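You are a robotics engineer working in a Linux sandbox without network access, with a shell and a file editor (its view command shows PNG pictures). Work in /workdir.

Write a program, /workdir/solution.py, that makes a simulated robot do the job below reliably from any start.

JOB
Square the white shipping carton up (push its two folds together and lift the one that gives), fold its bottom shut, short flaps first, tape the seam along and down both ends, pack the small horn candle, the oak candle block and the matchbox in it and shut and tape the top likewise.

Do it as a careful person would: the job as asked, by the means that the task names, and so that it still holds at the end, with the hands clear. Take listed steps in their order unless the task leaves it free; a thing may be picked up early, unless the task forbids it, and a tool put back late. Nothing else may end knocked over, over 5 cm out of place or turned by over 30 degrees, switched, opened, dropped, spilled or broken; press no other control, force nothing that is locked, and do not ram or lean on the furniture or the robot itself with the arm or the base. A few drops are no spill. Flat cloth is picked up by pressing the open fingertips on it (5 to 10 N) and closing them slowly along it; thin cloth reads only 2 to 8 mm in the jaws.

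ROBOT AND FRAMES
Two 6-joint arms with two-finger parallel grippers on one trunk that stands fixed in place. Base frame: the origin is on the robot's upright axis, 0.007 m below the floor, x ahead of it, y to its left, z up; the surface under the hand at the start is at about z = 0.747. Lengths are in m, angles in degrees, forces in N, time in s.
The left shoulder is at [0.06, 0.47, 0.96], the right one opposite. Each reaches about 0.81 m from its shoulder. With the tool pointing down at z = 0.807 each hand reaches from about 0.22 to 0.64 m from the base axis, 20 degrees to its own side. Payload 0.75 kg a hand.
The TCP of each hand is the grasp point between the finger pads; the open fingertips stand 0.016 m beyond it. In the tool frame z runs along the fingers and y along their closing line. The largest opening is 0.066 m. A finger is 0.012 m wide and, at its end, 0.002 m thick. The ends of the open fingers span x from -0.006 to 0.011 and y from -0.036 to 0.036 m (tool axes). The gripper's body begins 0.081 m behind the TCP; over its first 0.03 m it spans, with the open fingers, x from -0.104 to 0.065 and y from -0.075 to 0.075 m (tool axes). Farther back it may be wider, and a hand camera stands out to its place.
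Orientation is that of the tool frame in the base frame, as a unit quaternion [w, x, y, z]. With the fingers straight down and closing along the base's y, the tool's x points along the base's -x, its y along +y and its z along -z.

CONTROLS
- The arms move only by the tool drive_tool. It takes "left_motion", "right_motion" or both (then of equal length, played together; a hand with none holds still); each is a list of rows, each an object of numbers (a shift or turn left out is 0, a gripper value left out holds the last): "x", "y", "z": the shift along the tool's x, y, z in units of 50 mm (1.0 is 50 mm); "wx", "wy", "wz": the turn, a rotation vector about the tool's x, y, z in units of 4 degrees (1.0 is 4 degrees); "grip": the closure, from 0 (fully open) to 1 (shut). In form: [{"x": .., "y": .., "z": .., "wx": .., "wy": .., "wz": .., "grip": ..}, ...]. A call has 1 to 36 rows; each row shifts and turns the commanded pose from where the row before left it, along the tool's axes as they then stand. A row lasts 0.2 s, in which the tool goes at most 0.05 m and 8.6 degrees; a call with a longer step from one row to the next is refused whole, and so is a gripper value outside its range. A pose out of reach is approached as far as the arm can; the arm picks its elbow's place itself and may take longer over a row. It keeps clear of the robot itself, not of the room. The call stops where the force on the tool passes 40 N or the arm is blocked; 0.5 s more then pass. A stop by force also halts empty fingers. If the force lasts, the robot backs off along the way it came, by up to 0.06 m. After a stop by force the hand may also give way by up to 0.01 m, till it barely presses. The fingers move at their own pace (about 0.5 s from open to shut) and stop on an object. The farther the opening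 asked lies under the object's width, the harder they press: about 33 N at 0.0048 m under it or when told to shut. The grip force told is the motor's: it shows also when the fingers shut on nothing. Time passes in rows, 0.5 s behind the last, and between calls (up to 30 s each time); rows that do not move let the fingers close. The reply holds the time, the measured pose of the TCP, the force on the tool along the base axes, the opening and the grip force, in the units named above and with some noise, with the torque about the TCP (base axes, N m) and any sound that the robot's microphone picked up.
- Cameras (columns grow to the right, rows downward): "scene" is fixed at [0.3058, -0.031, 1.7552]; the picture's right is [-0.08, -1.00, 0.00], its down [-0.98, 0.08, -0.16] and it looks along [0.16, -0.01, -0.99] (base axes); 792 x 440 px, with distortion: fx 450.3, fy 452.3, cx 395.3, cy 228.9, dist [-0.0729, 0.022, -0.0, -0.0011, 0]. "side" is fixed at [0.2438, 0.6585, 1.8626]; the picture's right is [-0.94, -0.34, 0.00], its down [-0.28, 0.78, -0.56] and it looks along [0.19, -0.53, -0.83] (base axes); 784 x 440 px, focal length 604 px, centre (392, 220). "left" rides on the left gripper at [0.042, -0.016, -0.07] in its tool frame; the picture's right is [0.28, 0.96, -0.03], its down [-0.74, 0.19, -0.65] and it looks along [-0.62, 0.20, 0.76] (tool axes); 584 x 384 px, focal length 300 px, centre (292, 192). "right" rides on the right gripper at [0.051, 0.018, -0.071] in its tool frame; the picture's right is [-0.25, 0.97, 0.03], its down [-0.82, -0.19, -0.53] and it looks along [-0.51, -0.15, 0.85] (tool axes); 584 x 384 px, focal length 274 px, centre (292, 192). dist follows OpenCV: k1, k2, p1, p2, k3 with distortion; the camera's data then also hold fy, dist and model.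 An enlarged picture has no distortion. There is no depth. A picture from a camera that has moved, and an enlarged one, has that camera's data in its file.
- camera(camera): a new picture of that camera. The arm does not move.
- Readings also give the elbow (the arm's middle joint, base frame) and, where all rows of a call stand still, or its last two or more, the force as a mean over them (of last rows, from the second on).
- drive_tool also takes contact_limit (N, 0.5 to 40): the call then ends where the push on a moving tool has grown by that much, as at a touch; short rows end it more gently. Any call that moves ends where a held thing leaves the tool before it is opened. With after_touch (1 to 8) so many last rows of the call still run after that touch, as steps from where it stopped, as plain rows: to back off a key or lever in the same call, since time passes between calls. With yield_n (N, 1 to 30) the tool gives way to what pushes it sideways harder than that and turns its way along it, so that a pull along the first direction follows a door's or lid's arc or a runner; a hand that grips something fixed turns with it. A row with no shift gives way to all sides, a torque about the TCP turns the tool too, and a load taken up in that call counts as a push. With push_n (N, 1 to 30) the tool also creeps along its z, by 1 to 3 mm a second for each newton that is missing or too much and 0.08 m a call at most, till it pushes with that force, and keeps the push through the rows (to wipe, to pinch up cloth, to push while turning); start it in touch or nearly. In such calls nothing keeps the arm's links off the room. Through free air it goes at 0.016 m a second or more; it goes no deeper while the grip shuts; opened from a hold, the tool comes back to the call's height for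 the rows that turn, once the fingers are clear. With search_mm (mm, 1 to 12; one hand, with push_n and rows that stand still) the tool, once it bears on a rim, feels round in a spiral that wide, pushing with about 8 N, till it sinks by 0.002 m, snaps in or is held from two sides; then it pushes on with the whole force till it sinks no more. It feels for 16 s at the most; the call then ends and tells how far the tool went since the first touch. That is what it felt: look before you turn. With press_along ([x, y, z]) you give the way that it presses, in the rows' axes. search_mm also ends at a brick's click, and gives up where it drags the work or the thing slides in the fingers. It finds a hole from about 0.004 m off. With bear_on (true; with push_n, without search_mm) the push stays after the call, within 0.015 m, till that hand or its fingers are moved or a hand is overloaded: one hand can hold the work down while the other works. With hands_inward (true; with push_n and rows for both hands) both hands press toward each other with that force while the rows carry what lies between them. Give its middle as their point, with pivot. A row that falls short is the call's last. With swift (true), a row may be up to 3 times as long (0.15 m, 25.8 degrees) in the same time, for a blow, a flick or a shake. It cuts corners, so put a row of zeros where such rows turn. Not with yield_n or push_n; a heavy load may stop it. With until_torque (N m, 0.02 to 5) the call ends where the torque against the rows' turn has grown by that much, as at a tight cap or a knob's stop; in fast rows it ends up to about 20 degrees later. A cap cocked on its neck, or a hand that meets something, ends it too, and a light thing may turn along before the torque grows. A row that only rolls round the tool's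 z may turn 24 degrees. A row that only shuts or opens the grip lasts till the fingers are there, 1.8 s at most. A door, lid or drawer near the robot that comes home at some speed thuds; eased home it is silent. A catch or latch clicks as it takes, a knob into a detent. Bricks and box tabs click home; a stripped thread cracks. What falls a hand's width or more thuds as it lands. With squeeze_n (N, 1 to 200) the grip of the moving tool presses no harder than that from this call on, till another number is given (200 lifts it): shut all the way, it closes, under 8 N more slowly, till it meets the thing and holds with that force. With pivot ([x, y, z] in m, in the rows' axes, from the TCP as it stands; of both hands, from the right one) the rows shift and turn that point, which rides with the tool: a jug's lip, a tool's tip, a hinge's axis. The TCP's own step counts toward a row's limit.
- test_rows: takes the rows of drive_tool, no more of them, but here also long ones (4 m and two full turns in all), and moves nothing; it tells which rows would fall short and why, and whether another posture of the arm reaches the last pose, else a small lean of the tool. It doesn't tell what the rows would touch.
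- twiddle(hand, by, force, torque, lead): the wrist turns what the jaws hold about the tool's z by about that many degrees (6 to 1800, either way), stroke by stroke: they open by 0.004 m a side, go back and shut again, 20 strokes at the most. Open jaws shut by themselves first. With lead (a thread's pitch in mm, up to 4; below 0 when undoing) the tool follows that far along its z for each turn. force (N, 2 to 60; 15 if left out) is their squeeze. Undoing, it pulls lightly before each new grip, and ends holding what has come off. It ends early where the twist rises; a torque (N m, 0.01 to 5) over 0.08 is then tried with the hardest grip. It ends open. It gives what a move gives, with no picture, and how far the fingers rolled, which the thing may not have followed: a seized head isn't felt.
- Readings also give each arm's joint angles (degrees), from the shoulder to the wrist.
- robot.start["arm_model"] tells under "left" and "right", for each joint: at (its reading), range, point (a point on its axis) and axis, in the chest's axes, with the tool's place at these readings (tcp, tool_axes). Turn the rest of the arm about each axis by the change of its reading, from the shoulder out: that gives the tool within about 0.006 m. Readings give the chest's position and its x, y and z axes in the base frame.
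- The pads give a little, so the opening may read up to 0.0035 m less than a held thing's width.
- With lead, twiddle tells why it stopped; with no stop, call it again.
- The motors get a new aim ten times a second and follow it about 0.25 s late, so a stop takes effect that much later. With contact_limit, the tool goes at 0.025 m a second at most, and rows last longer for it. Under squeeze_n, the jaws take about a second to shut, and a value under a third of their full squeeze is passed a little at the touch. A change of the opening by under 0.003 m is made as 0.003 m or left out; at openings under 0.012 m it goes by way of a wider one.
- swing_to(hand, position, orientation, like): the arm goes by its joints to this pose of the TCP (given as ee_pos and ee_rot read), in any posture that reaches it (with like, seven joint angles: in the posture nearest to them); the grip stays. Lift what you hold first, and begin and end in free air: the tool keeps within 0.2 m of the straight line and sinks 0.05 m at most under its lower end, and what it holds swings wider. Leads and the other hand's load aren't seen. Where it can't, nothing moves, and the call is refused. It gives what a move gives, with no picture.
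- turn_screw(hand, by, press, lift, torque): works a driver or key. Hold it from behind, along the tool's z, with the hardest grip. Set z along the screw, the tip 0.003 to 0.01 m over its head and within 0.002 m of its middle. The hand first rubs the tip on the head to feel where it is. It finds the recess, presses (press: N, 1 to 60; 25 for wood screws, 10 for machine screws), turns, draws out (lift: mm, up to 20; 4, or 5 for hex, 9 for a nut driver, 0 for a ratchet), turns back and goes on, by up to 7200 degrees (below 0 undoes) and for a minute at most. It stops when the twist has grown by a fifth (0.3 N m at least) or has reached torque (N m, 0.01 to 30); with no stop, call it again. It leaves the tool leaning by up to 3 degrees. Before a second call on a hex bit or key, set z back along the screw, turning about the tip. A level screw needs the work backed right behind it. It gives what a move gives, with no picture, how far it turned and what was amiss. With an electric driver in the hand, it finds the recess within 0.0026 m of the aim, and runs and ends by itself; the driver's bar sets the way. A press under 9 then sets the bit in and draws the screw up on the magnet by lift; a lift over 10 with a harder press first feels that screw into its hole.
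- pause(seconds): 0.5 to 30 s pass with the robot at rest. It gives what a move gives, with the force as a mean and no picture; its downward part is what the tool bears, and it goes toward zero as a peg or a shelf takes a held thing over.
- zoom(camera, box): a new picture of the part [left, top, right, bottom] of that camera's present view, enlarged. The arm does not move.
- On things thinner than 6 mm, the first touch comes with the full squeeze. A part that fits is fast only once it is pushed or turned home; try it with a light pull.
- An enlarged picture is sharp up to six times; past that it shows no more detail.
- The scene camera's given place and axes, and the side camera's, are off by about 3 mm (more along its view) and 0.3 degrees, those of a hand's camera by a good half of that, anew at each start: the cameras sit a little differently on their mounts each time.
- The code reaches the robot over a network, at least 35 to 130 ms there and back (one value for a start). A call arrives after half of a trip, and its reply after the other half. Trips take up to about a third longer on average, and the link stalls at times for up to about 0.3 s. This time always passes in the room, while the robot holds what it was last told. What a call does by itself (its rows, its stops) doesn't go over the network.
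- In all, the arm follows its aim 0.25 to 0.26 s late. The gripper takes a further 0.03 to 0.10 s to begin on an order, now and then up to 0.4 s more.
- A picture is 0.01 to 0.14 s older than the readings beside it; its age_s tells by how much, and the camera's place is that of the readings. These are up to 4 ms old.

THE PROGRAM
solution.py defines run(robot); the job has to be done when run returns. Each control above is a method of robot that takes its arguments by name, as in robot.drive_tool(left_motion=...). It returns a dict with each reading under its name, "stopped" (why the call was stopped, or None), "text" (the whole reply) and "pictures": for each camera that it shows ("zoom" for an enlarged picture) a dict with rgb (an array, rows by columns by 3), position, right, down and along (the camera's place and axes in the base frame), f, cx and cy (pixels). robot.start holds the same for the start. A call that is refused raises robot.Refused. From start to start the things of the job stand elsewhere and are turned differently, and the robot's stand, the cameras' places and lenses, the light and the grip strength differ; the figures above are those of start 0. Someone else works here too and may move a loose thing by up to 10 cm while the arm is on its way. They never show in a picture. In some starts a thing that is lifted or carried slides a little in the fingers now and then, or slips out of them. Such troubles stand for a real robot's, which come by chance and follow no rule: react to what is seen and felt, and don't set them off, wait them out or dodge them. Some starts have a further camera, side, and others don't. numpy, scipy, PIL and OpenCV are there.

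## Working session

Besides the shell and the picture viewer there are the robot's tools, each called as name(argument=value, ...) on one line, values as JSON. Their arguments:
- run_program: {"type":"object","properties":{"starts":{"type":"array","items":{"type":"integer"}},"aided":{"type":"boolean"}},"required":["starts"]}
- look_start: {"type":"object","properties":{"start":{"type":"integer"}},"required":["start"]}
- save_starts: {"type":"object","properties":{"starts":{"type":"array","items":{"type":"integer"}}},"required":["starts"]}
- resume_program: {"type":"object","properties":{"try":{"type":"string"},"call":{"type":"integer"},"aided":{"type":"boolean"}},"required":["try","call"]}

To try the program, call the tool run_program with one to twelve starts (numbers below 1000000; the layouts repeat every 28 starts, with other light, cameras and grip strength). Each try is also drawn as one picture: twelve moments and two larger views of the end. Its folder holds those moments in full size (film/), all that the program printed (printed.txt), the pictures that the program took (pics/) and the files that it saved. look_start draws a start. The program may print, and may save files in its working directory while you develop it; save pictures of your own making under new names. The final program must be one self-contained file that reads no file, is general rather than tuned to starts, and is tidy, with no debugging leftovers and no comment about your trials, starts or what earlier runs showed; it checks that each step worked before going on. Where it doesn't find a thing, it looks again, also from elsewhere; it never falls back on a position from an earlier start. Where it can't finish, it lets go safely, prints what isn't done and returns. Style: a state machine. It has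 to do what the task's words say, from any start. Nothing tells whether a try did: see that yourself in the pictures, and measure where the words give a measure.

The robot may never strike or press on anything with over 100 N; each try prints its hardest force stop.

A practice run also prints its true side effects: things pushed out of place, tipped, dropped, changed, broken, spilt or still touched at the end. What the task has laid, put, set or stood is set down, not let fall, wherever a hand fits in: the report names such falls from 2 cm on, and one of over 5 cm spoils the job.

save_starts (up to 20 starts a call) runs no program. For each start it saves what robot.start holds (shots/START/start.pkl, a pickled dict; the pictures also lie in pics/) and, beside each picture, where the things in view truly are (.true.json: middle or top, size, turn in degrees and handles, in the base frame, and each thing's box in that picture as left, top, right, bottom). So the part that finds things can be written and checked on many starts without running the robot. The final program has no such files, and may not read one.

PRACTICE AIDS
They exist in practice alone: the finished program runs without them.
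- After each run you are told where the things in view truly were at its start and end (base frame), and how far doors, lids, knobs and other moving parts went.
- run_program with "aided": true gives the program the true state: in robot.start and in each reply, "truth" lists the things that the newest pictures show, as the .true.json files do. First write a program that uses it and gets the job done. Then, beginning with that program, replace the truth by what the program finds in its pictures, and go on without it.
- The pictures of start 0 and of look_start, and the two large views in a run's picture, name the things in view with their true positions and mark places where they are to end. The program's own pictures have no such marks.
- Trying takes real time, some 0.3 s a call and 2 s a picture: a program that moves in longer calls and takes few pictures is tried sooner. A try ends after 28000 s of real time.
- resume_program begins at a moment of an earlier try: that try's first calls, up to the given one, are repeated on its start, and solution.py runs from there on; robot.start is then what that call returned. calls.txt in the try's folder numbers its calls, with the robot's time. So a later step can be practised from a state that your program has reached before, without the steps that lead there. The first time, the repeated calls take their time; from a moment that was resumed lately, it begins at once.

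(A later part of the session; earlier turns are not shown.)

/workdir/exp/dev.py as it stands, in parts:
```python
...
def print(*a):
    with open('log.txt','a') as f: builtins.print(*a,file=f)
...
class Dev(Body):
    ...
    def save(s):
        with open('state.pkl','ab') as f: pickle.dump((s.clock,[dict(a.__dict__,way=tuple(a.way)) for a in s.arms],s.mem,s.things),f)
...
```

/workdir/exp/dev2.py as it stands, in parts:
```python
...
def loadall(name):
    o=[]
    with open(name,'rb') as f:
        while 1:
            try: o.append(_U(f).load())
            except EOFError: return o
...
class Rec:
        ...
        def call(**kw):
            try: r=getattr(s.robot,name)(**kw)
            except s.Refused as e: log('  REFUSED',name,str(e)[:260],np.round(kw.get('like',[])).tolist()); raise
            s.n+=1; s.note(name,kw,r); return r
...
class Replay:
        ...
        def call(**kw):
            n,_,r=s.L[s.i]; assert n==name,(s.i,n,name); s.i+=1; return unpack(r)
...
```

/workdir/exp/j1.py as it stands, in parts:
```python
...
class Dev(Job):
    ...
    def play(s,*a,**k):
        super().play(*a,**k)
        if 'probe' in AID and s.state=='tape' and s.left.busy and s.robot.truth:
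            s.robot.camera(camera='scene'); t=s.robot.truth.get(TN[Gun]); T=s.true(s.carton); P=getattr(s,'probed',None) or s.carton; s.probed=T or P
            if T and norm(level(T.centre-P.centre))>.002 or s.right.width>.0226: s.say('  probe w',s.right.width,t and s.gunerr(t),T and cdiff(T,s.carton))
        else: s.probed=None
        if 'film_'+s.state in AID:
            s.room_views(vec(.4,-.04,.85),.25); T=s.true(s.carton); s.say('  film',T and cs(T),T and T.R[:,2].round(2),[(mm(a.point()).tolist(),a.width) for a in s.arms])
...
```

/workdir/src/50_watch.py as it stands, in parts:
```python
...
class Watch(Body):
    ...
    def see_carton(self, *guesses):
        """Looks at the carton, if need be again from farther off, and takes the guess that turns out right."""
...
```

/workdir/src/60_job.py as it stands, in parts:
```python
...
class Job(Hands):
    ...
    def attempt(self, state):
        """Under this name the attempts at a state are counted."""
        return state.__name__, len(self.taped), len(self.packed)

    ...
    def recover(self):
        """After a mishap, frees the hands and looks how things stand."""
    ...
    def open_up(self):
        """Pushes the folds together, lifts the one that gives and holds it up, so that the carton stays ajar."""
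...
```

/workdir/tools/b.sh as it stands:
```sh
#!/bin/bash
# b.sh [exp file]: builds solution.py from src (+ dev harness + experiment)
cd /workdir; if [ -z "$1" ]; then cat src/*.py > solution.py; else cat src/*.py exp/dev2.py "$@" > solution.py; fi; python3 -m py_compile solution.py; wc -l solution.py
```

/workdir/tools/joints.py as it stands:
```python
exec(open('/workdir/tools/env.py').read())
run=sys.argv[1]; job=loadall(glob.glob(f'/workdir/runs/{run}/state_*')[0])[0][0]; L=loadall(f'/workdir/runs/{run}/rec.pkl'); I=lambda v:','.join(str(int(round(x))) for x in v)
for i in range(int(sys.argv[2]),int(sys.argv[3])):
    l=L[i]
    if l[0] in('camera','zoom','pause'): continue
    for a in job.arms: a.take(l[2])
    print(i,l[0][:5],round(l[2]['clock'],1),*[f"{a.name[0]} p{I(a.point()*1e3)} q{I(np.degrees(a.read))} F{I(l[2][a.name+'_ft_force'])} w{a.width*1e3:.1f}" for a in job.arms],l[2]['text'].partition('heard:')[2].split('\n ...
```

View /workdir/v/a.jpg

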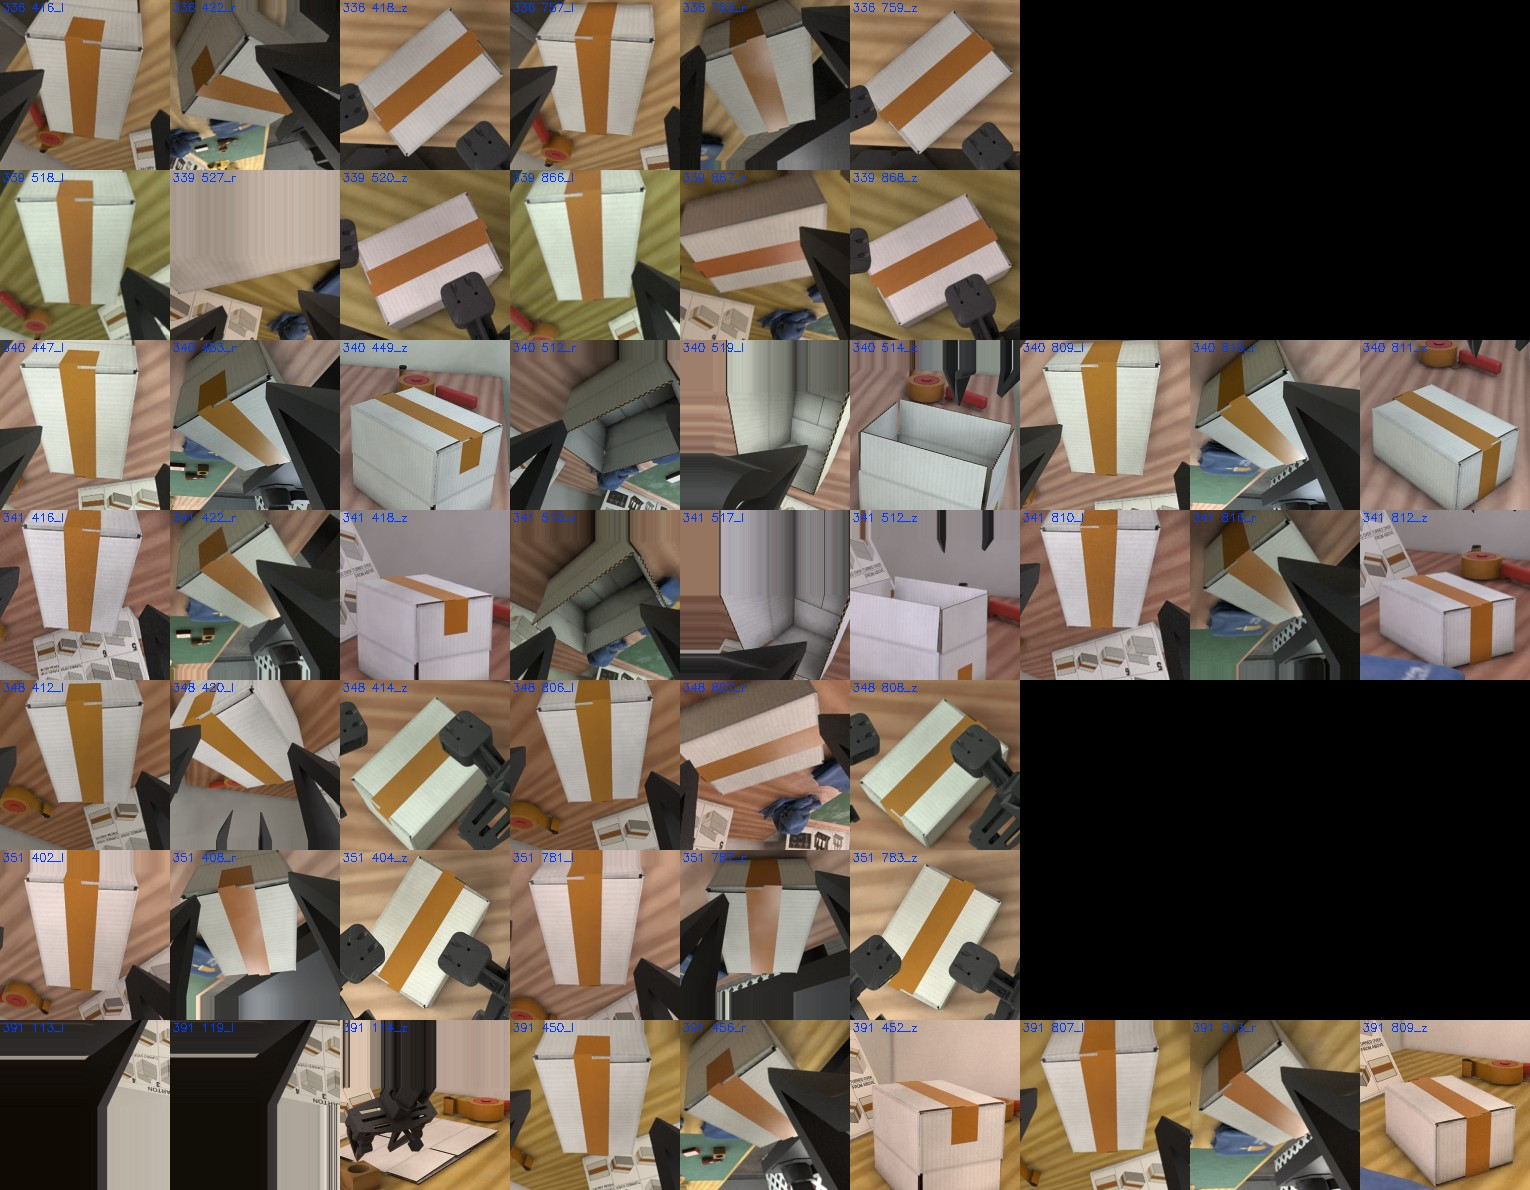

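```bash
cd /workdir && echo "film_open_up film_turn_over stop_flare" > exp/aid.txt; bash tools/b.sh exp/j1.py
```

```text
2645 solution.py
```

run_program(starts=[339,341], aided=true)

```text
start 339: the program ran to its end; ended at 751 s after 511 calls; force stops 0; side effects: none; picture: runs/084_start339/film.png
truly, at the start (base frame, m): white shipping carton middle [0.401, -0.091, 0.747], turned -67.0 degrees; small horn candle middle [0.372, 0.076, 0.759], turned 115.0 degrees; white shipping carton inside top [0.36, -0.109, 0.824], turned -67.0 degrees; oak candle block middle [0.522, 0.054, 0.764], turned -68.0 degrees; matchbox middle [0.597, -0.052, 0.757], turned 46.0 degrees; white shipping carton left wall middle [0.388, -0.059, 0.754], turned to 2.0 degrees (shut 90.0, open 0.0); folded blue t-shirt middle [0.405, 0.274, 0.777], turned -85.0 degrees; white shipping carton left top flap middle [0.466, -0.026, 0.754], turned to 0.0 degrees (shut 90.0, open 0.0); white shipping carton left bottom flap middle [0.309, -0.092, 0.754], turned to 0.0 degrees (shut 90.0, open 0.0); folded blue t-shirt middle [0.414, 0.279, 0.756], turned -88.0 degrees; white shipping carton front bottom flap middle [0.319, -0.126, 0.747], turned to 0.0 degrees (shut 90.0, open 0.0); white shipping carton front top flap middle [0.483, -0.057, 0.747], turned to 0.0 degrees (shut 90.0, open 0.0); white shipping carton back bottom flap middle [0.377, -0.264, 0.757], turned to 0.0 degrees (shut 90.0, open 0.0); white shipping carton back wall middle [0.459, -0.23, 0.757], turned to 178.0 degrees (shut 90.0, open 0.0); white shipping carton back top flap middle [0.541, -0.196, 0.757], turned to 0.0 degrees (shut 90.0, open 0.0); blue t-shirt middle [0.682, 0.283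, 0.777], its own corners (two of the hem, then the upper outer ends) [[0.76, 0.293, 0.747], [0.689, 0.28, 0.747], [0.626, 0.378, 0.747], [0.741, 0.21, 0.747]], the middle of its top edge [0.597, 0.3, 0.751], 20% lying open
truly, at the end (base frame, m): white shipping carton middle [0.431, 0.034, 0.798], turned -20.0 degrees; small horn candle middle [0.457, 0.578, 0.759], turned 91.0 degrees; white shipping carton inside top [0.405, -0.038, 0.753], turned -20.0 degrees; oak candle block middle [0.5, 0.682, 0.764], turned -89.0 degrees; matchbox middle [0.623, 0.516, 0.757], turned 0.0 degrees; white shipping carton left top flap middle [0.302, -0.001, 0.883], turned to -1.4 degrees (shut 90.0, open 0.0); white shipping carton back top flap middle [0.385, -0.113, 0.887], turned to -1.1 degrees (shut 90.0, open 0.0); white shipping carton front top flap middle [0.43, 0.032, 0.887], turned to 3.8 degrees (shut 90.0, open 0.0); white shipping carton left wall middle [0.303, -0.001, 0.798], turned to 87.4 degrees (shut 90.0, open 0.0); white shipping carton back wall middle [0.385, -0.112, 0.798], turned to 92.6 degrees (shut 90.0, open 0.0); white shipping carton right top flap middle [0.513, -0.077, 0.883], turned to 0.1 degrees (shut 90.0, open 0.0); white shipping carton left bottom flap middle [0.339, -0.013, 0.751], turned to 89.9 degrees (shut 90.0, open 0.0); white shipping carton back bottom flap middle [0.398, -0.076, 0.748], turned to 90.2 degrees (shut 90.0, open 0.0); white shipping carton front bottom flap middle [0.418, -0.002, 0.748], turned to 90.2 degrees (shut 90.0, open 0.0); white shipping carton right wall middle [0.513, -0.077, 0.798], turned to 87.4 degrees (shut 90.0, open 0.0); white shipping carton right bottom flap middle [0.477, -0.065, 0.751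], turned to 89.9 degrees (shut 90.0, open 0.0)
truly, parts that move: white shipping carton left wall turns from 90 (shut) to 0 (open) degrees: 2 at the start, 2 to 135 on the way, 87.4 at the end; white shipping carton left top flap turns from 90 (shut) to 0 (open) degrees: 0 at the start, -1.4 to 2.5 on the way, -1.4 at the end; white shipping carton left bottom flap turns from 90 (shut) to 0 (open) degrees: 0 at the start, -4 to 146.9 on the way, 89.9 at the end; white shipping carton front bottom flap turns from 90 (shut) to 0 (open) degrees: 0 at the start, -3.5 to 90.3 on the way, 90.2 at the end; white shipping carton front top flap turns from 90 (shut) to 0 (open) degrees: 0 at the start, 0 to 15.2 on the way, 3.8 at the end; white shipping carton back bottom flap turns from 90 (shut) to 0 (open) degrees: 0 at the start, -6.9 to 90.3 on the way, 90.2 at the end; white shipping carton back wall turns from 90 (shut) to 0 (open) degrees: 178 at the start, 45 to 178 on the way, 92.6 at the end; white shipping carton back top flap turns from 90 (shut) to 0 (open) degrees: 0 at the start, -8.7 to 4.5 on the way, -1.1 at the end

start 341: the program ran to its end; ended at 803 s after 567 calls; force stops 0; side effects: none; picture: runs/084_start341/film.png
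truly, at the start (base frame, m): white shipping carton middle [0.432, -0.222, 0.74], turned -107.0 degrees; small horn candle middle [0.349, 0.006, 0.752], turned 110.0 degrees; white shipping carton inside top [0.389, -0.209, 0.817], turned -107.0 degrees; oak candle block middle [0.508, -0.013, 0.757], turned 51.0 degrees; matchbox middle [0.592, -0.078, 0.75], turned 90.0 degrees; white shipping carton back wall middle [0.387, -0.365, 0.749], turned to 178.0 degrees (shut 90.0, open 0.0); white shipping carton back bottom flap middle [0.302, -0.338, 0.749], turned to 0.0 degrees (shut 90.0, open 0.0); white shipping carton back top flap middle [0.471, -0.392, 0.749], turned to 0.0 degrees (shut 90.0, open 0.0); white shipping carton right bottom flap middle [0.295, -0.373, 0.743], turned to -0.0 degrees (shut 90.0, open 0.0); red tape gun middle [0.42, -0.58, 0.767], turned -36.0 degrees; white shipping carton front bottom flap middle [0.347, -0.195, 0.74], turned to 0.0 degrees (shut 90.0, open 0.0); white shipping carton front top flap middle [0.517, -0.249, 0.74], turned to 0.0 degrees (shut 90.0, open 0.0); white shipping carton left wall middle [0.442, -0.189, 0.746], turned to 2.0 degrees (shut 90.0, open 0.0); white shipping carton left bottom flap middle [0.361, -0.163, 0.746], turned to 0.0 degrees (shut 90.0, open 0.0); white shipping carton left top flap middle [0.523, -0.214, 0.746], turned to 0.0 degrees (shut 90.0, open 0.0); carton leaflet middle [0.726, -0.339, 0.871], turned -98.0 degrees
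truly, at the end (base frame, m): white shipping carton middle [0.456, 0.026, 0.791], turned -21.0 degrees; small horn candle middle [0.458, 0.576, 0.752], turned 89.0 degrees; oak candle block middle [0.43, 0.444, 0.757], turned 0.0 degrees; matchbox middle [0.558, 0.449, 0.75], turned 0.0 degrees; white shipping carton left top flap middle [0.327, -0.007, 0.876], turned to 1.0 degrees (shut 90.0, open 0.0); white shipping carton back top flap middle [0.407, -0.12, 0.879], turned to -0.1 degrees (shut 90.0, open 0.0); white shipping carton front top flap middle [0.455, 0.024, 0.879], turned to 3.7 degrees (shut 90.0, open 0.0); white shipping carton left wall middle [0.327, -0.007, 0.791], turned to 87.4 degrees (shut 90.0, open 0.0); white shipping carton back wall middle [0.407, -0.12, 0.791], turned to 92.6 degrees (shut 90.0, open 0.0); white shipping carton right top flap middle [0.536, -0.086, 0.876], turned to 0.2 degrees (shut 90.0, open 0.0); white shipping carton left bottom flap middle [0.363, -0.019, 0.744], turned to 89.9 degrees (shut 90.0, open 0.0); folded blue t-shirt middle [0.424, 0.188, 0.769], turned -95.0 degrees; white shipping carton back bottom flap middle [0.421, -0.084, 0.74], turned to 90.2 degrees (shut 90.0, open 0.0); white shipping carton front bottom flap middle [0.442, -0.01, 0.74], turned to 90.2 degrees (shut 90.0, open 0.0); white shipping carton right wall middle [0.536, -0.087, 0.791], turned to 87.4 degrees (shut 90.0, open 0.0); folded blue t-shirt middle [0.434, 0.191, 0.748], turned -97.0 degrees
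truly, parts that move: white shipping carton back wall turns from 90 (shut) to 0 (open) degrees: 178 at the start, 45 to 178 on the way, 92.6 at the end; white shipping carton back bottom flap turns from 90 (shut) to 0 (open) degrees: 0 at the start, -7.6 to 90.3 on the way, 90.2 at the end; white shipping carton back top flap turns from 90 (shut) to 0 (open) degrees: 0 at the start, -13.6 to 2.2 on the way, -0.1 at the end; white shipping carton right bottom flap turns from 90 (shut) to 0 (open) degrees: -0 at the start, -0.8 to 146.2 on the way, 89.9 at the end; white shipping carton front bottom flap turns from 90 (shut) to 0 (open) degrees: 0 at the start, -3.8 to 90.3 on the way, 90.2 at the end; white shipping carton front top flap turns from 90 (shut) to 0 (open) degrees: 0 at the start, 0 to 16.2 on the way, 3.7 at the end; white shipping carton left wall turns from 90 (shut) to 0 (open) degrees: 2 at the start, 2 to 135 on the way, 87.4 at the end; white shipping carton left bottom flap turns from 90 (shut) to 0 (open) degrees: 0 at the start, -0.6 to 148.7 on the way, 89.9 at the end
```

```bash
cd /workdir && awk '/open_up/{f=1} /stand_up/{f=0} f' runs/084_start339/log.txt | sed 's/\[ *0 *0 *0 *0 *0 *0 *0 *0\] \[[^]]*\]//' | cut -c1-170 | head -50; awk '/turn_over/{f=1} f' runs/084_start341/log.txt | sed 's/th8[0-9] \[ *9. *9. *9. *9.//' | sed -n '10,22p' | cut -c1-170; grep -h TROUBLE runs/084*/log.txt
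```

```text
179 t262 open_up
182 t266   film [ 464 -125  755] y-88 th2 [0 0 0 0 0 2 0 0] [-1.   -0.03 -0.  ] [([461, 77, 835], 0.0496), ([333, -228, 967], 0.0656)]
185 t268   film [ 464 -125  755] y-88 th2 [0 0 0 0 0 2 0 0] [-1.   -0.03 -0.  ] [([461, 77, 835], 0.0496), ([471, -331, 830], 0.0506)]
193 t272   film [ 464 -125  755] y-88 th2  [([461, 77, 766], 0.0496), ([470, -328, 763], 0.0506)]
196 t273   film [ 464 -125  755] y-88 th2  [([458, 75, 764], 0.0496), ([470, -329, 762], 0.0506)]
199 t274   film [ 464 -125  755] y-88 th2  [([455, 78, 749], 0.0496), ([466, -331, 748], 0.0506)]
202 t276   film [ 464 -125  755] y-88 th2  [([458, 64, 749], 0.0496), ([469, -316, 749], 0.0506)]
205 t283   film [ 464 -123  772] y-89 th15  [([457, 62, 749], 0.0496), ([468, -312, 780], 0.0506)]
208 t286   film [ 464 -112  798] y-89 th37  [([457, 62, 749], 0.0499), ([469, -288, 830], 0.0506)]
211 t288   film [463 -78 826] y-89 th70  [([457, 62, 749], 0.0499), ([466, -221, 886], 0.0506)]
215 t314   film [ 464 -119  788] y-89 th28  [([457, 76, 839], 0.0496), ([469, -324, 867], 0.0506)]
218 t317   film [ 464 -119  788] y-89 th28 [0 0 0 0 2 0 0 0] [-1.   -0.02  0.  ] [([346, -26, 1015], 0.0656), ([469, -324, 867], 0.0506)]
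221 t320   film [ 464 -119  788] y-89 th28  [([346, -25, 1016], 0.0656), ([333, -231, 999], 0.0656)]
226 t321  see [ 464 -119  788] y-89 th28 [0 0 0 0 0 0 0 0] 0.79/203 d[ 0 -1  0] r[0 0 0] c0 f[1 2 0 0]
470 t731  see [ 402 -141  865] y-35   2 -1  1 -1] 0.52/181 d[-1  0  0] r[1 0 0] c1 f[0 0 0 0]
473 t734   film [ 402 -141  865] y-35   2 -1  1 -1] [-0.  0.  1.] [([229, -67, 996], 0.0196), ([306, -230, 1107], 0.066)]
477 t737   film [ 402 -141  865] y-35   2 -1  1 -1] [-0. -0.  1.] [([329, -7, 824], 0.0196), ([306, -230, 1107], 0.066)]
480 t739   film [ 402 -141  865] y-35   2 -1  1 -1] [-0.  0.  1.] [([329, -7, 824], 0.0196), ([434, -95, 977], 0.0601)]
488 t742   film [ 402 -141  865] y-35   2 -1  1 -1] [-0.  0.  1.] [([334, -11, 767], 0.0196), ([434, -93, 936], 0.0601)]
491 t743   film [ 402 -141  865] y-35   2 -1  1 -1] [-0.  0.  1.] [([337, -11, 768], 0.0196), ([433, -94, 934], 0.0601)]
494 t744   film [ 402 -141  865] y-35   2 -1  1 -1] [-0.  0.  1.] [([337, -11, 768], 0.0196), ([434, -95, 936], 0.0601)]
497 t748   film [ 393 -170  862] y-36   16  -1 -14   2] [-0. -0.  1.] [([364, -36, 757], 0.0187), ([422, -128, 917], 0.0592)]
500 t750   film [ 394 -168  864] y-37  11 -1 -7  1] [-0. -0.  1.] [([366, -39, 757], 0.0031), ([424, -126, 919], 0.0592)]
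503 t752   film [ 403 -162  868] y-36   4 -1 -6  2] [0.02 0.04 1.  ] [([368, -39, 757], 0.0025), ([407, -136, 1003], 0.0601)]
506 t755   film [ 405 -161  869] y-35   4 -1 -6  2] [0.03 0.04 1.  ] [([368, -39, 757], 0.0023), ([402, -400, 1004], 0.0601)]
509 t756   film [ 412 -154  914] y-34   4 -1 -6  2] [0.04 0.04 1.  ] [([372, -33, 803], 0.0023), ([402, -400, 1004], 0.0601)]
512 t758   film [ 412 -154  914] y-34   4 -1 -6  2] [0.04 0.04 1.  ] [([372, -33, 803], 0.0023), ([402, -400, 1004], 0.0601)]
```

```bash
cd /workdir && awk '$2>258 && $2<400 {printf "%s:%s:%s ", $1,$2,substr($4,1,2)}' runs/083_start339/calls.txt; echo; python3 tools/joints.py 084_start339 194 210; grep -h "blocked" runs/0[5-8]*/log.txt runs/0[5-8]*/printed.txt | grep -v TROUBLE | cut -c1-110; grep -l "blocked" runs/0[5-8]*/log.txt; python3 - <<'E'
exec(open('/workdir/tools/env.py').read())
L=loadall('/workdir/runs/084_start339/rec.pkl'); print([(i,l[2]['clock']) for i,l in enumerate(L) if 187<i<212 and l[0]=='drive_tool'])
E
```

```text
171:261.1:dr 172:263.7:dr 173:266.4:dr 174:267.2:sw 175:268.0:sw 176:268.8:sw 177:269.6:sw 178:270.7:dr 179:272.5:dr 180:273.7:dr 181:276.3:dr 182:278.5:dr 183:279.6:pa 184:279.6:ca 185:279.7:ca 186:279.8:zo 187:279.8:zo 188:283.0:dr 189:285.6:dr 190:286.7:pa 191:286.7:ca 192:286.8:ca 193:286.9:zo 194:286.9:zo 195:288.6:dr 196:289.4:dr 197:290.4:dr 198:292.3:dr 199:298.7:dr 200:301.3:dr 201:303.7:dr 202:324.2:pa 203:329.4:dr 204:331.9:dr 205:334.6:dr 206:335.7:pa 207:335.7:ca 208:335.8:ca 209:335.9:zo 210:336.0:zo 211:339.9:dr 212:342.2:dr 213:343.3:pa 214:343.4:ca 215:343.4:ca 216:343.5:zo 217:343.6:zo 218:345.5:dr 219:346.3:dr 220:347.4:dr 221:349.3:dr 222:355.7:dr 223:358.3:dr 224:360.7:dr 225:381.2:pa 226:386.4:dr 227:389.0:dr 228:391.6:dr 229:392.7:pa 230:392.8:ca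 231:392.8:ca 232:392.9:zo 233:393.0:zo 234:396.3:dr 235:398.3:dr 236:399.3:pa 237:399.4:ca 238:399.5:ca 239:399.5:zo 240:399.6:zo 
194 drive 272.7 l p458,75,764 q38,44,82,32,41,-76 F3,-1,3 w49.6 r p470,-329,762 q16,32,102,10,45,-87 F3,0,4 w50.6 
197 drive 274.1 l p455,78,749 q38,46,82,32,40,-76 F-4,6,10 w49.6 r p466,-331,748 q16,34,103,11,43,-88 F-2,-1,9 w50.6 
200 drive 276.5 l p458,64,749 q39,47,79,31,40,-74 F-7,10,5 w49.6 r p469,-316,749 q17,34,102,11,43,-86 F-7,-8,6 w50.6 
203 drive 283.1 l p457,62,749 q39,47,79,32,40,-74 F-5,16,5 w49.6 r p468,-312,780 q16,30,103,17,46,-92 F10,-8,-4 w50.6 
206 drive 285.9 l p457,62,749 q39,47,79,32,40,-74 F-1,10,6 w49.9 r p469,-288,830 q14,25,102,29,52,-99 F0,-8,-3 w50.6 
209 drive 288.5 l p457,62,749 q39,47,79,31,40,-74 F-2,3,6 w49.9 r p466,-221,886 q23,23,94,25,58,-85 F-5,-5,-3 w50.6 
STOPPED 328 548.9 stopped in row 3 (right hand): the arm was blocked; the commanded pose is now the measured o
STOPPED 335 556.1 stopped in row 5 (right hand): the arm was blocked; the commanded pose is now the measured o
STOPPED 693 1140.8 stopped in row 18 (right hand): the arm was blocked; the commanded pose is now the measured
STOPPED 700 1147.5 stopped in row 4 (right hand): the arm was blocked; the commanded pose is now the measured 
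STOPPED 710 1162.0 stopped in row 17 (right hand): the arm was blocked; the commanded pose is now the measured
STOPPED 717 1168.9 stopped in row 5 (right hand): the arm was blocked; the commanded pose is now the measured 
STOPPED 731 1186.3 stopped in row 3 (right hand): the arm was blocked; the commanded pose is now the measured 
STOPPED 738 1193.2 stopped in row 5 (right hand): the arm was blocked; the commanded pose is now the measured 
open_up: stopped in row 9 (right hand): the arm was blocked (hand on something outside); the commanded pose is
open_up: stopped in row 9 (right hand): the arm was blocked (hand on something outside); the commanded pose is
runs/062_start181/log.txt
[(191, 271.7), (194, 272.7), (197, 274.1), (200, 276.5), (203, 283.1), (206, 285.9), (209, 288.5)]
```

```bash
cd /workdir && awk '$1>124 && $1<175 {printf "%s:%s:%s ", $1,$2,substr($4,1,2)}' runs/083_start339/calls.txt; cat > tools/picsat.py <<'E'
"""picsat.py RUN call...: the pictures of these calls of a clean run -> v/a.jpg"""
import sys,glob
from PIL import Image,ImageDraw
run=sys.argv[1]; calls=[l.split() for l in open(f'/workdir/runs/{run}/calls.txt')]
pc=[int(c[0]) for c in calls if c[-1] in('camera','zoom')]
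fs=sorted([f for f in glob.glob(f'/workdir/runs/{run}/pics/*.png') if not f.split('/')[-1].startswith('000')],key=lambda f:int(f.split('/')[-1].split('_')[0]))
print(len(pc),len(fs)); ids=[int(a) for a in sys.argv[2:]]; w,h=440,260
W=Image.new('RGB',(4*w,h*((len(ids)+3)//4)))
for k,i in enumerate(ids):
    f=fs[pc.index(i)]; im=Image.open(f).convert('RGB').resize((w,h)); ImageDraw.Draw(im).text((4,4),f'{i} '+f.split('/')[-1],fill='yellow'); W.paste(im,(k%4*w,k//4*h))
W.save('/workdir/v/a.jpg',quality=88)
E
python3 tools/picsat.py 083_start339 $(awk '$1>136 && $1<211 && ($4=="zoom") {printf "%s ", $1}' runs/083_start339/calls.txt)
```

```text
125:193.6:dr 126:194.3:dr 127:195.1:dr 128:196.2:pa 129:196.5:ca 130:196.5:zo 131:196.6:zo 132:197.7:dr 133:198.7:dr 134:199.6:dr 135:200.9:dr 136:202.9:dr 137:205.1:dr 138:212.2:dr 139:214.6:dr 140:215.6:dr 141:217.1:dr 142:219.8:dr 143:224.4:dr 144:225.5:pa 145:225.6:ca 146:225.6:ca 147:225.7:zo 148:225.8:zo 149:227.8:dr 150:229.4:dr 151:236.4:dr 152:238.4:dr 153:240.4:dr 154:241.4:pa 155:241.5:ca 156:241.6:ca 157:241.7:zo 158:241.7:zo 159:244.6:dr 160:247.2:dr 161:248.3:pa 162:248.3:ca 163:248.4:ca 164:248.5:zo 165:248.6:zo 166:250.2:dr 167:251.0:dr 168:251.8:dr 169:252.8:dr 170:254.7:dr 171:261.1:dr 172:263.7:dr 173:266.4:dr 174:267.2:sw 258 258
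```

View /workdir/v/a.jpg

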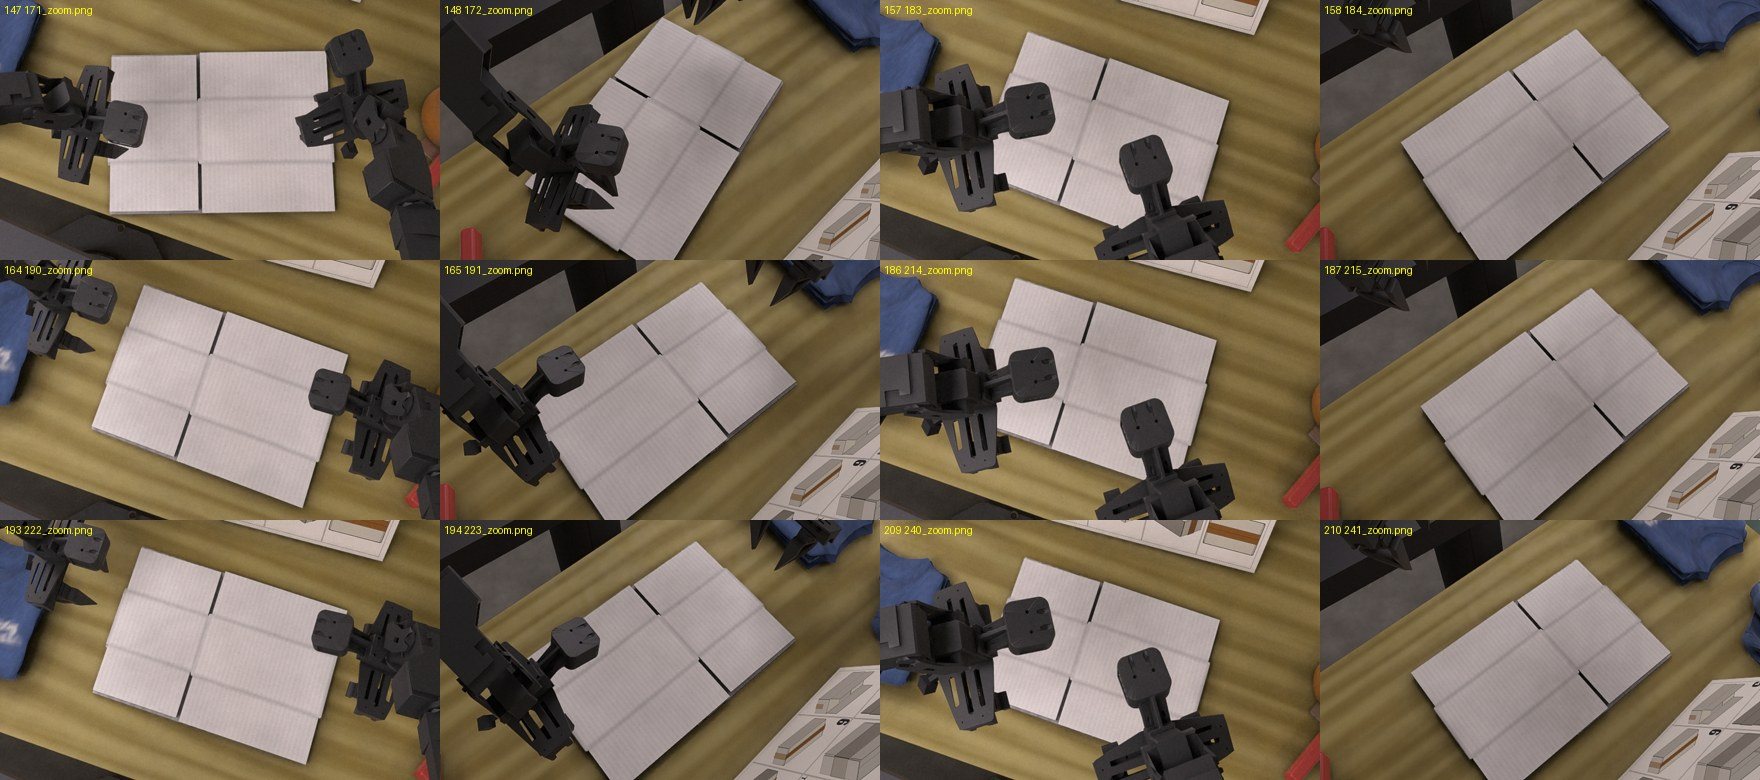

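```bash
cd /workdir && awk '$1>233 && $1<310 && $4!="camera" && $4!="zoom" {printf "%s:%s:%s ", $1,$2,substr($4,1,2)}' runs/083_start339/calls.txt; cat > exp/reopen.py <<'E'
job.state='open_up'; j2=loadall(glob.glob('/workdir/runs/084_start339/state_*open_up*')[0])[0][0]; job.carton=j2.carton; job.things=j2.things; job.cleared=True
job.see_carton()
for k in range(3):
    job.attempts[job.attempt(job.open_up)]+=1; job.say('open_up')
    try:
        if job.open_up()==job.stand_up: break
    except Trouble as e:
        job.say('TROUBLE',e); job.recover()
E
echo "film_open_up x_reopen" > exp/aid.txt
```

```text
(no output)
```

resume_program(try="083_start339", call=158, aided=true)

```text
start 339: the program ran to its end; ended at 307 s after 61 calls; force stops 0; side effects: none; picture: runs/085_start339/film.png
truly, at the start (base frame, m): white shipping carton middle [0.401, -0.091, 0.747], turned -67.0 degrees; small horn candle middle [0.372, 0.076, 0.759], turned 115.0 degrees; white shipping carton inside top [0.36, -0.109, 0.824], turned -67.0 degrees; oak candle block middle [0.522, 0.054, 0.764], turned -68.0 degrees; matchbox middle [0.597, -0.052, 0.757], turned 46.0 degrees; white shipping carton left wall middle [0.388, -0.059, 0.754], turned to 2.0 degrees (shut 90.0, open 0.0); folded blue t-shirt middle [0.405, 0.274, 0.777], turned -85.0 degrees; white shipping carton left top flap middle [0.466, -0.026, 0.754], turned to 0.0 degrees (shut 90.0, open 0.0); white shipping carton left bottom flap middle [0.309, -0.092, 0.754], turned to 0.0 degrees (shut 90.0, open 0.0); folded blue t-shirt middle [0.414, 0.279, 0.756], turned -88.0 degrees; white shipping carton front bottom flap middle [0.319, -0.126, 0.747], turned to 0.0 degrees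 (shut 90.0, open 0.0); white shipping carton front top flap middle [0.483, -0.057, 0.747], turned to 0.0 degrees (shut 90.0, open 0.0); white shipping carton back bottom flap middle [0.377, -0.264, 0.757], turned to 0.0 degrees (shut 90.0, open 0.0); white shipping carton back wall middle [0.459, -0.23, 0.757], turned to 178.0 degrees (shut 90.0, open 0.0); white shipping carton back top flap middle [0.541, -0.196, 0.757], turned to 0.0 degrees (shut 90.0, open 0.0); blue t-shirt middle [0.682, 0.283, 0.777], its own corners (two of the hem, then the upper outer ends) [[0.76, 0.293, 0.747], [0.689, 0.28, 0.747], [0.626, 0.378, 0.747], [0.741, 0.21, 0.747]], the middle of its top edge [0.597, 0.3, 0.751], 20% lying open
truly, at the end (base frame, m): white shipping carton middle [0.456, -0.052, 0.747], turned -87.0 degrees; small horn candle middle [0.458, 0.578, 0.759], turned 89.0 degrees; white shipping carton inside top [0.412, -0.054, 0.824], turned -87.0 degrees; oak candle block middle [0.495, 0.684, 0.764], turned -90.0 degrees; matchbox middle [0.622, 0.516, 0.757], turned 0.0 degrees; white shipping carton back bottom flap middle [0.373, -0.188, 0.823], turned to 0.0 degrees (shut 90.0, open 0.0); white shipping carton right bottom flap middle [0.379, -0.233, 0.783], turned to -0.0 degrees (shut 90.0, open 0.0); white shipping carton back wall middle [0.462, -0.184, 0.823], turned to 151.6 degrees (shut 90.0, open 0.0); white shipping carton left bottom flap middle [0.369, -0.011, 0.787], turned to 0.0 degrees (shut 90.0, open 0.0); white shipping carton right wall middle [0.464, -0.229, 0.783], turned to 28.4 degrees (shut 90.0, open 0.0); white shipping carton left wall middle [0.454, -0.007, 0.787], turned to 28.4 degrees (shut 90.0, open 0.0); white shipping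 carton front bottom flap middle [0.367, -0.056, 0.748], turned to 0.3 degrees (shut 90.0, open 0.0); white shipping carton back top flap middle [0.551, -0.18, 0.823], turned to 0.0 degrees (shut 90.0, open 0.0); white shipping carton left top flap middle [0.539, -0.004, 0.787], turned to 0.0 degrees (shut 90.0, open 0.0); white shipping carton right top flap middle [0.549, -0.225, 0.783], turned to -0.0 degrees (shut 90.0, open 0.0); white shipping carton front top flap middle [0.545, -0.048, 0.747], turned to 0.0 degrees (shut 90.0, open 0.0)
truly, parts that move: white shipping carton left wall turns from 90 (shut) to 0 (open) degrees: 2 at the start, 2 to 70.4 on the way, 28.4 at the end; white shipping carton left top flap turns from 90 (shut) to 0 (open) degrees: 0 at the start, 0 to 0 on the way, 0 at the end; white shipping carton left bottom flap turns from 90 (shut) to 0 (open) degrees: 0 at the start, 0 to 0 on the way, 0 at the end; white shipping carton front bottom flap turns from 90 (shut) to 0 (open) degrees: 0 at the start, 0 to 0.4 on the way, 0.3 at the end; white shipping carton front top flap turns from 90 (shut) to 0 (open) degrees: 0 at the start, 0 to 0 on the way, 0 at the end; white shipping carton back bottom flap turns from 90 (shut) to 0 (open) degrees: 0 at the start, 0 to 0 on the way, 0 at the end; white shipping carton back wall turns from 90 (shut) to 0 (open) degrees: 178 at the start, 109.6 to 178 on the way, 151.6 at the end; white shipping carton back top flap turns from 90 (shut) to 0 (open) degrees: 0 at the start, 0 to 0 on the way, 0 at the end
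```

```bash
cd /workdir && cat runs/085_start339/log.txt | sed -E 's/(th[0-9]+) \[[^]]*\] \[[^]]*\]/\1/; s/, 0\.0[0-9]*\)/)/g' | cut -c1-150 | head -50
```

```text
6 t246   film [ 461 -126  755] y-88 th2 [([346, -21, 985]), ([331, -231, 966])]
9 t246   film [ 461 -126  755] y-88 th2 [([347, -23, 979]), ([330, -232, 966])]
14 t248  see [ 461 -126  755] y-88 th2 [0 0 0 0 0 2 0 0] 0.75/216 d[0 0 0] r[0 1 0] c-0 f[ 2  0 -1  0]
14 t248 open_up
17 t251   film [ 461 -126  755] y-88 th2 [([455, 76, 831]), ([330, -232, 966])]
20 t254   film [ 461 -126  755] y-88 th2 [([454, 76, 830]), ([471, -332, 829])]
28 t257   film [ 461 -126  755] y-88 th2 [([454, 76, 763]), ([470, -330, 763])]
31 t258   film [ 461 -126  755] y-88 th2 [([453, 75, 764]), ([470, -330, 763])]
34 t259   film [ 461 -126  755] y-88 th2 [([453, 76, 749]), ([467, -331, 748])]
37 t262   film [ 459 -120  756] y-87 th2 [([455, 67, 749]), ([466, -311, 748])]
40 t268   film [ 460 -120  773] y-87 th15 [([455, 65, 749]), ([468, -308, 781])]
43 t271   film [ 460 -110  799] y-87 th37 [([455, 64, 749]), ([467, -285, 831])]
46 t274   film [458 -76 826] y-87 th70 [([455, 64, 749]), ([465, -218, 885])]
50 t300   film [ 460 -117  788] y-87 th28 [([455, 76, 840]), ([470, -324, 868])]
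53 t302   film [ 460 -117  788] y-87 th28 [([343, -24, 1015]), ([469, -324, 868])]
56 t305   film [ 460 -117  788] y-87 th28 [([343, -23, 1015]), ([328, -231, 998])]
61 t306  see [ 460 -117  788] y-87 th28 [0 0 0 0 0 0 0 0] 0.78/207 d[ 0 -1  0] r[0 0 0] c1 f[0 3 0 0]
```

```bash
cd /workdir && sed -i "s/        if 'film_'+s.state in AID:/        if 'film_'+s.state in AID or 'lift' in AID and s.state=='open_up' and s.left.point()[2]<s.table+.015<s.right.point()[2]-.005:/" exp/j1.py; echo "lift stop_stand_up" > exp/aid.txt; bash tools/b.sh exp/j1.py
```

```text
2645 solution.py
```

run_program(starts=[339], aided=true)

```text
start 339: the program ran to its end; ended at 312 s after 200 calls; force stops 0; side effects: none; picture: runs/086_start339/film.png
truly, at the start (base frame, m): white shipping carton middle [0.401, -0.091, 0.747], turned -67.0 degrees; small horn candle middle [0.372, 0.076, 0.759], turned 115.0 degrees; white shipping carton inside top [0.36, -0.109, 0.824], turned -67.0 degrees; oak candle block middle [0.522, 0.054, 0.764], turned -68.0 degrees; matchbox middle [0.597, -0.052, 0.757], turned 46.0 degrees; white shipping carton left wall middle [0.388, -0.059, 0.754], turned to 2.0 degrees (shut 90.0, open 0.0); folded blue t-shirt middle [0.405, 0.274, 0.777], turned -85.0 degrees; white shipping carton left top flap middle [0.466, -0.026, 0.754], turned to 0.0 degrees (shut 90.0, open 0.0); white shipping carton left bottom flap middle [0.309, -0.092, 0.754], turned to 0.0 degrees (shut 90.0, open 0.0); folded blue t-shirt middle [0.414, 0.279, 0.756], turned -88.0 degrees; white shipping carton front bottom flap middle [0.319, -0.126, 0.747], turned to 0.0 degrees (shut 90.0, open 0.0); white shipping carton front top flap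 middle [0.483, -0.057, 0.747], turned to 0.0 degrees (shut 90.0, open 0.0); white shipping carton back bottom flap middle [0.377, -0.264, 0.757], turned to 0.0 degrees (shut 90.0, open 0.0); white shipping carton back wall middle [0.459, -0.23, 0.757], turned to 178.0 degrees (shut 90.0, open 0.0); white shipping carton back top flap middle [0.541, -0.196, 0.757], turned to 0.0 degrees (shut 90.0, open 0.0); blue t-shirt middle [0.682, 0.283, 0.777], its own corners (two of the hem, then the upper outer ends) [[0.76, 0.293, 0.747], [0.689, 0.28, 0.747], [0.626, 0.378, 0.747], [0.741, 0.21, 0.747]], the middle of its top edge [0.597, 0.3, 0.751], 20% lying open
truly, at the end (base frame, m): white shipping carton middle [0.456, -0.054, 0.747], turned -88.0 degrees; small horn candle middle [0.458, 0.579, 0.759], turned 89.0 degrees; white shipping carton inside top [0.412, -0.056, 0.824], turned -88.0 degrees; oak candle block middle [0.495, 0.682, 0.764], turned -89.0 degrees; matchbox middle [0.622, 0.517, 0.757], turned -1.0 degrees; white shipping carton back bottom flap middle [0.373, -0.189, 0.823], turned to 0.0 degrees (shut 90.0, open 0.0); white shipping carton right bottom flap middle [0.379, -0.234, 0.784], turned to -0.0 degrees (shut 90.0, open 0.0); white shipping carton back wall middle [0.462, -0.185, 0.823], turned to 151.3 degrees (shut 90.0, open 0.0); white shipping carton left bottom flap middle [0.37, -0.012, 0.787], turned to 0.0 degrees (shut 90.0, open 0.0); white shipping carton left wall middle [0.455, -0.009, 0.787], turned to 28.7 degrees (shut 90.0, open 0.0); white shipping carton right wall middle [0.463, -0.231, 0.784], turned to 28.7 degrees (shut 90.0, open 0.0); white shipping carton front bottom flap middle [0.368, -0.058, 0.748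], turned to 0.4 degrees (shut 90.0, open 0.0); white shipping carton back top flap middle [0.55, -0.182, 0.823], turned to 0.0 degrees (shut 90.0, open 0.0); white shipping carton left top flap middle [0.54, -0.006, 0.787], turned to 0.0 degrees (shut 90.0, open 0.0); white shipping carton right top flap middle [0.548, -0.227, 0.784], turned to -0.0 degrees (shut 90.0, open 0.0); white shipping carton front top flap middle [0.545, -0.05, 0.748], turned to 0.1 degrees (shut 90.0, open 0.0)
truly, parts that move: white shipping carton left wall turns from 90 (shut) to 0 (open) degrees: 2 at the start, 2 to 71.1 on the way, 28.7 at the end; white shipping carton left top flap turns from 90 (shut) to 0 (open) degrees: 0 at the start, 0 to 0 on the way, 0 at the end; white shipping carton left bottom flap turns from 90 (shut) to 0 (open) degrees: 0 at the start, 0 to 0 on the way, 0 at the end; white shipping carton front bottom flap turns from 90 (shut) to 0 (open) degrees: 0 at the start, 0 to 0.4 on the way, 0.4 at the end; white shipping carton front top flap turns from 90 (shut) to 0 (open) degrees: 0 at the start, 0 to 0.1 on the way, 0.1 at the end; white shipping carton back bottom flap turns from 90 (shut) to 0 (open) degrees: 0 at the start, 0 to 0 on the way, 0 at the end; white shipping carton back wall turns from 90 (shut) to 0 (open) degrees: 178 at the start, 108.9 to 178 on the way, 151.3 at the end; white shipping carton back top flap turns from 90 (shut) to 0 (open) degrees: 0 at the start, 0 to 0 on the way, 0 at the end
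```

```bash
cd /workdir && grep -h flat runs/08[46]_start339/log.txt; awk '/align/{f=1} f' runs/086_start339/log.txt | sed -E 's/(th[0-9]+) \[[^]]*\] \[[^]]*\]/\1/; s/, 0\.0[0-9]*\)/)/g' | cut -c1-150 | head -50
```

```text
59 t84 flat [ 431 -159  755] y-67 th2 [0 0 0 0 0 0 0 0] off [1 1 3] table 0.7487 ['scene', 'side']
59 t84 flat [ 431 -160  755] y-67 th2 [0 0 0 0 0 0 0 0] off [1 0 3] table 0.7483 ['scene', 'side']
152 t229 align
169 t254  see [ 461 -128  755] y-88 th2 [0 0 0 0 0 0 0 0] 0.74/217 d[0 0 0] r[0 0 0] c0 f[1 0 1 0]
169 t254 align
169 t254 open_up
184 t274   film [ 460 -123  772] y-88 th15 [([453, 63, 751]), ([467, -311, 782])]
187 t277   film [ 460 -111  799] y-88 th38 [([453, 63, 751]), ([467, -287, 832])]
190 t280   film [458 -79 826] y-88 th71 [([453, 62, 750]), ([464, -220, 886])]
199 t312  see [ 460 -119  788] y-88 th29 [0 0 0 0 0 0 0 0] 0.75/213 d[ 0 -1  1] r[0 0 0] c0 f[1 1 0 1]
199 t312 END
```

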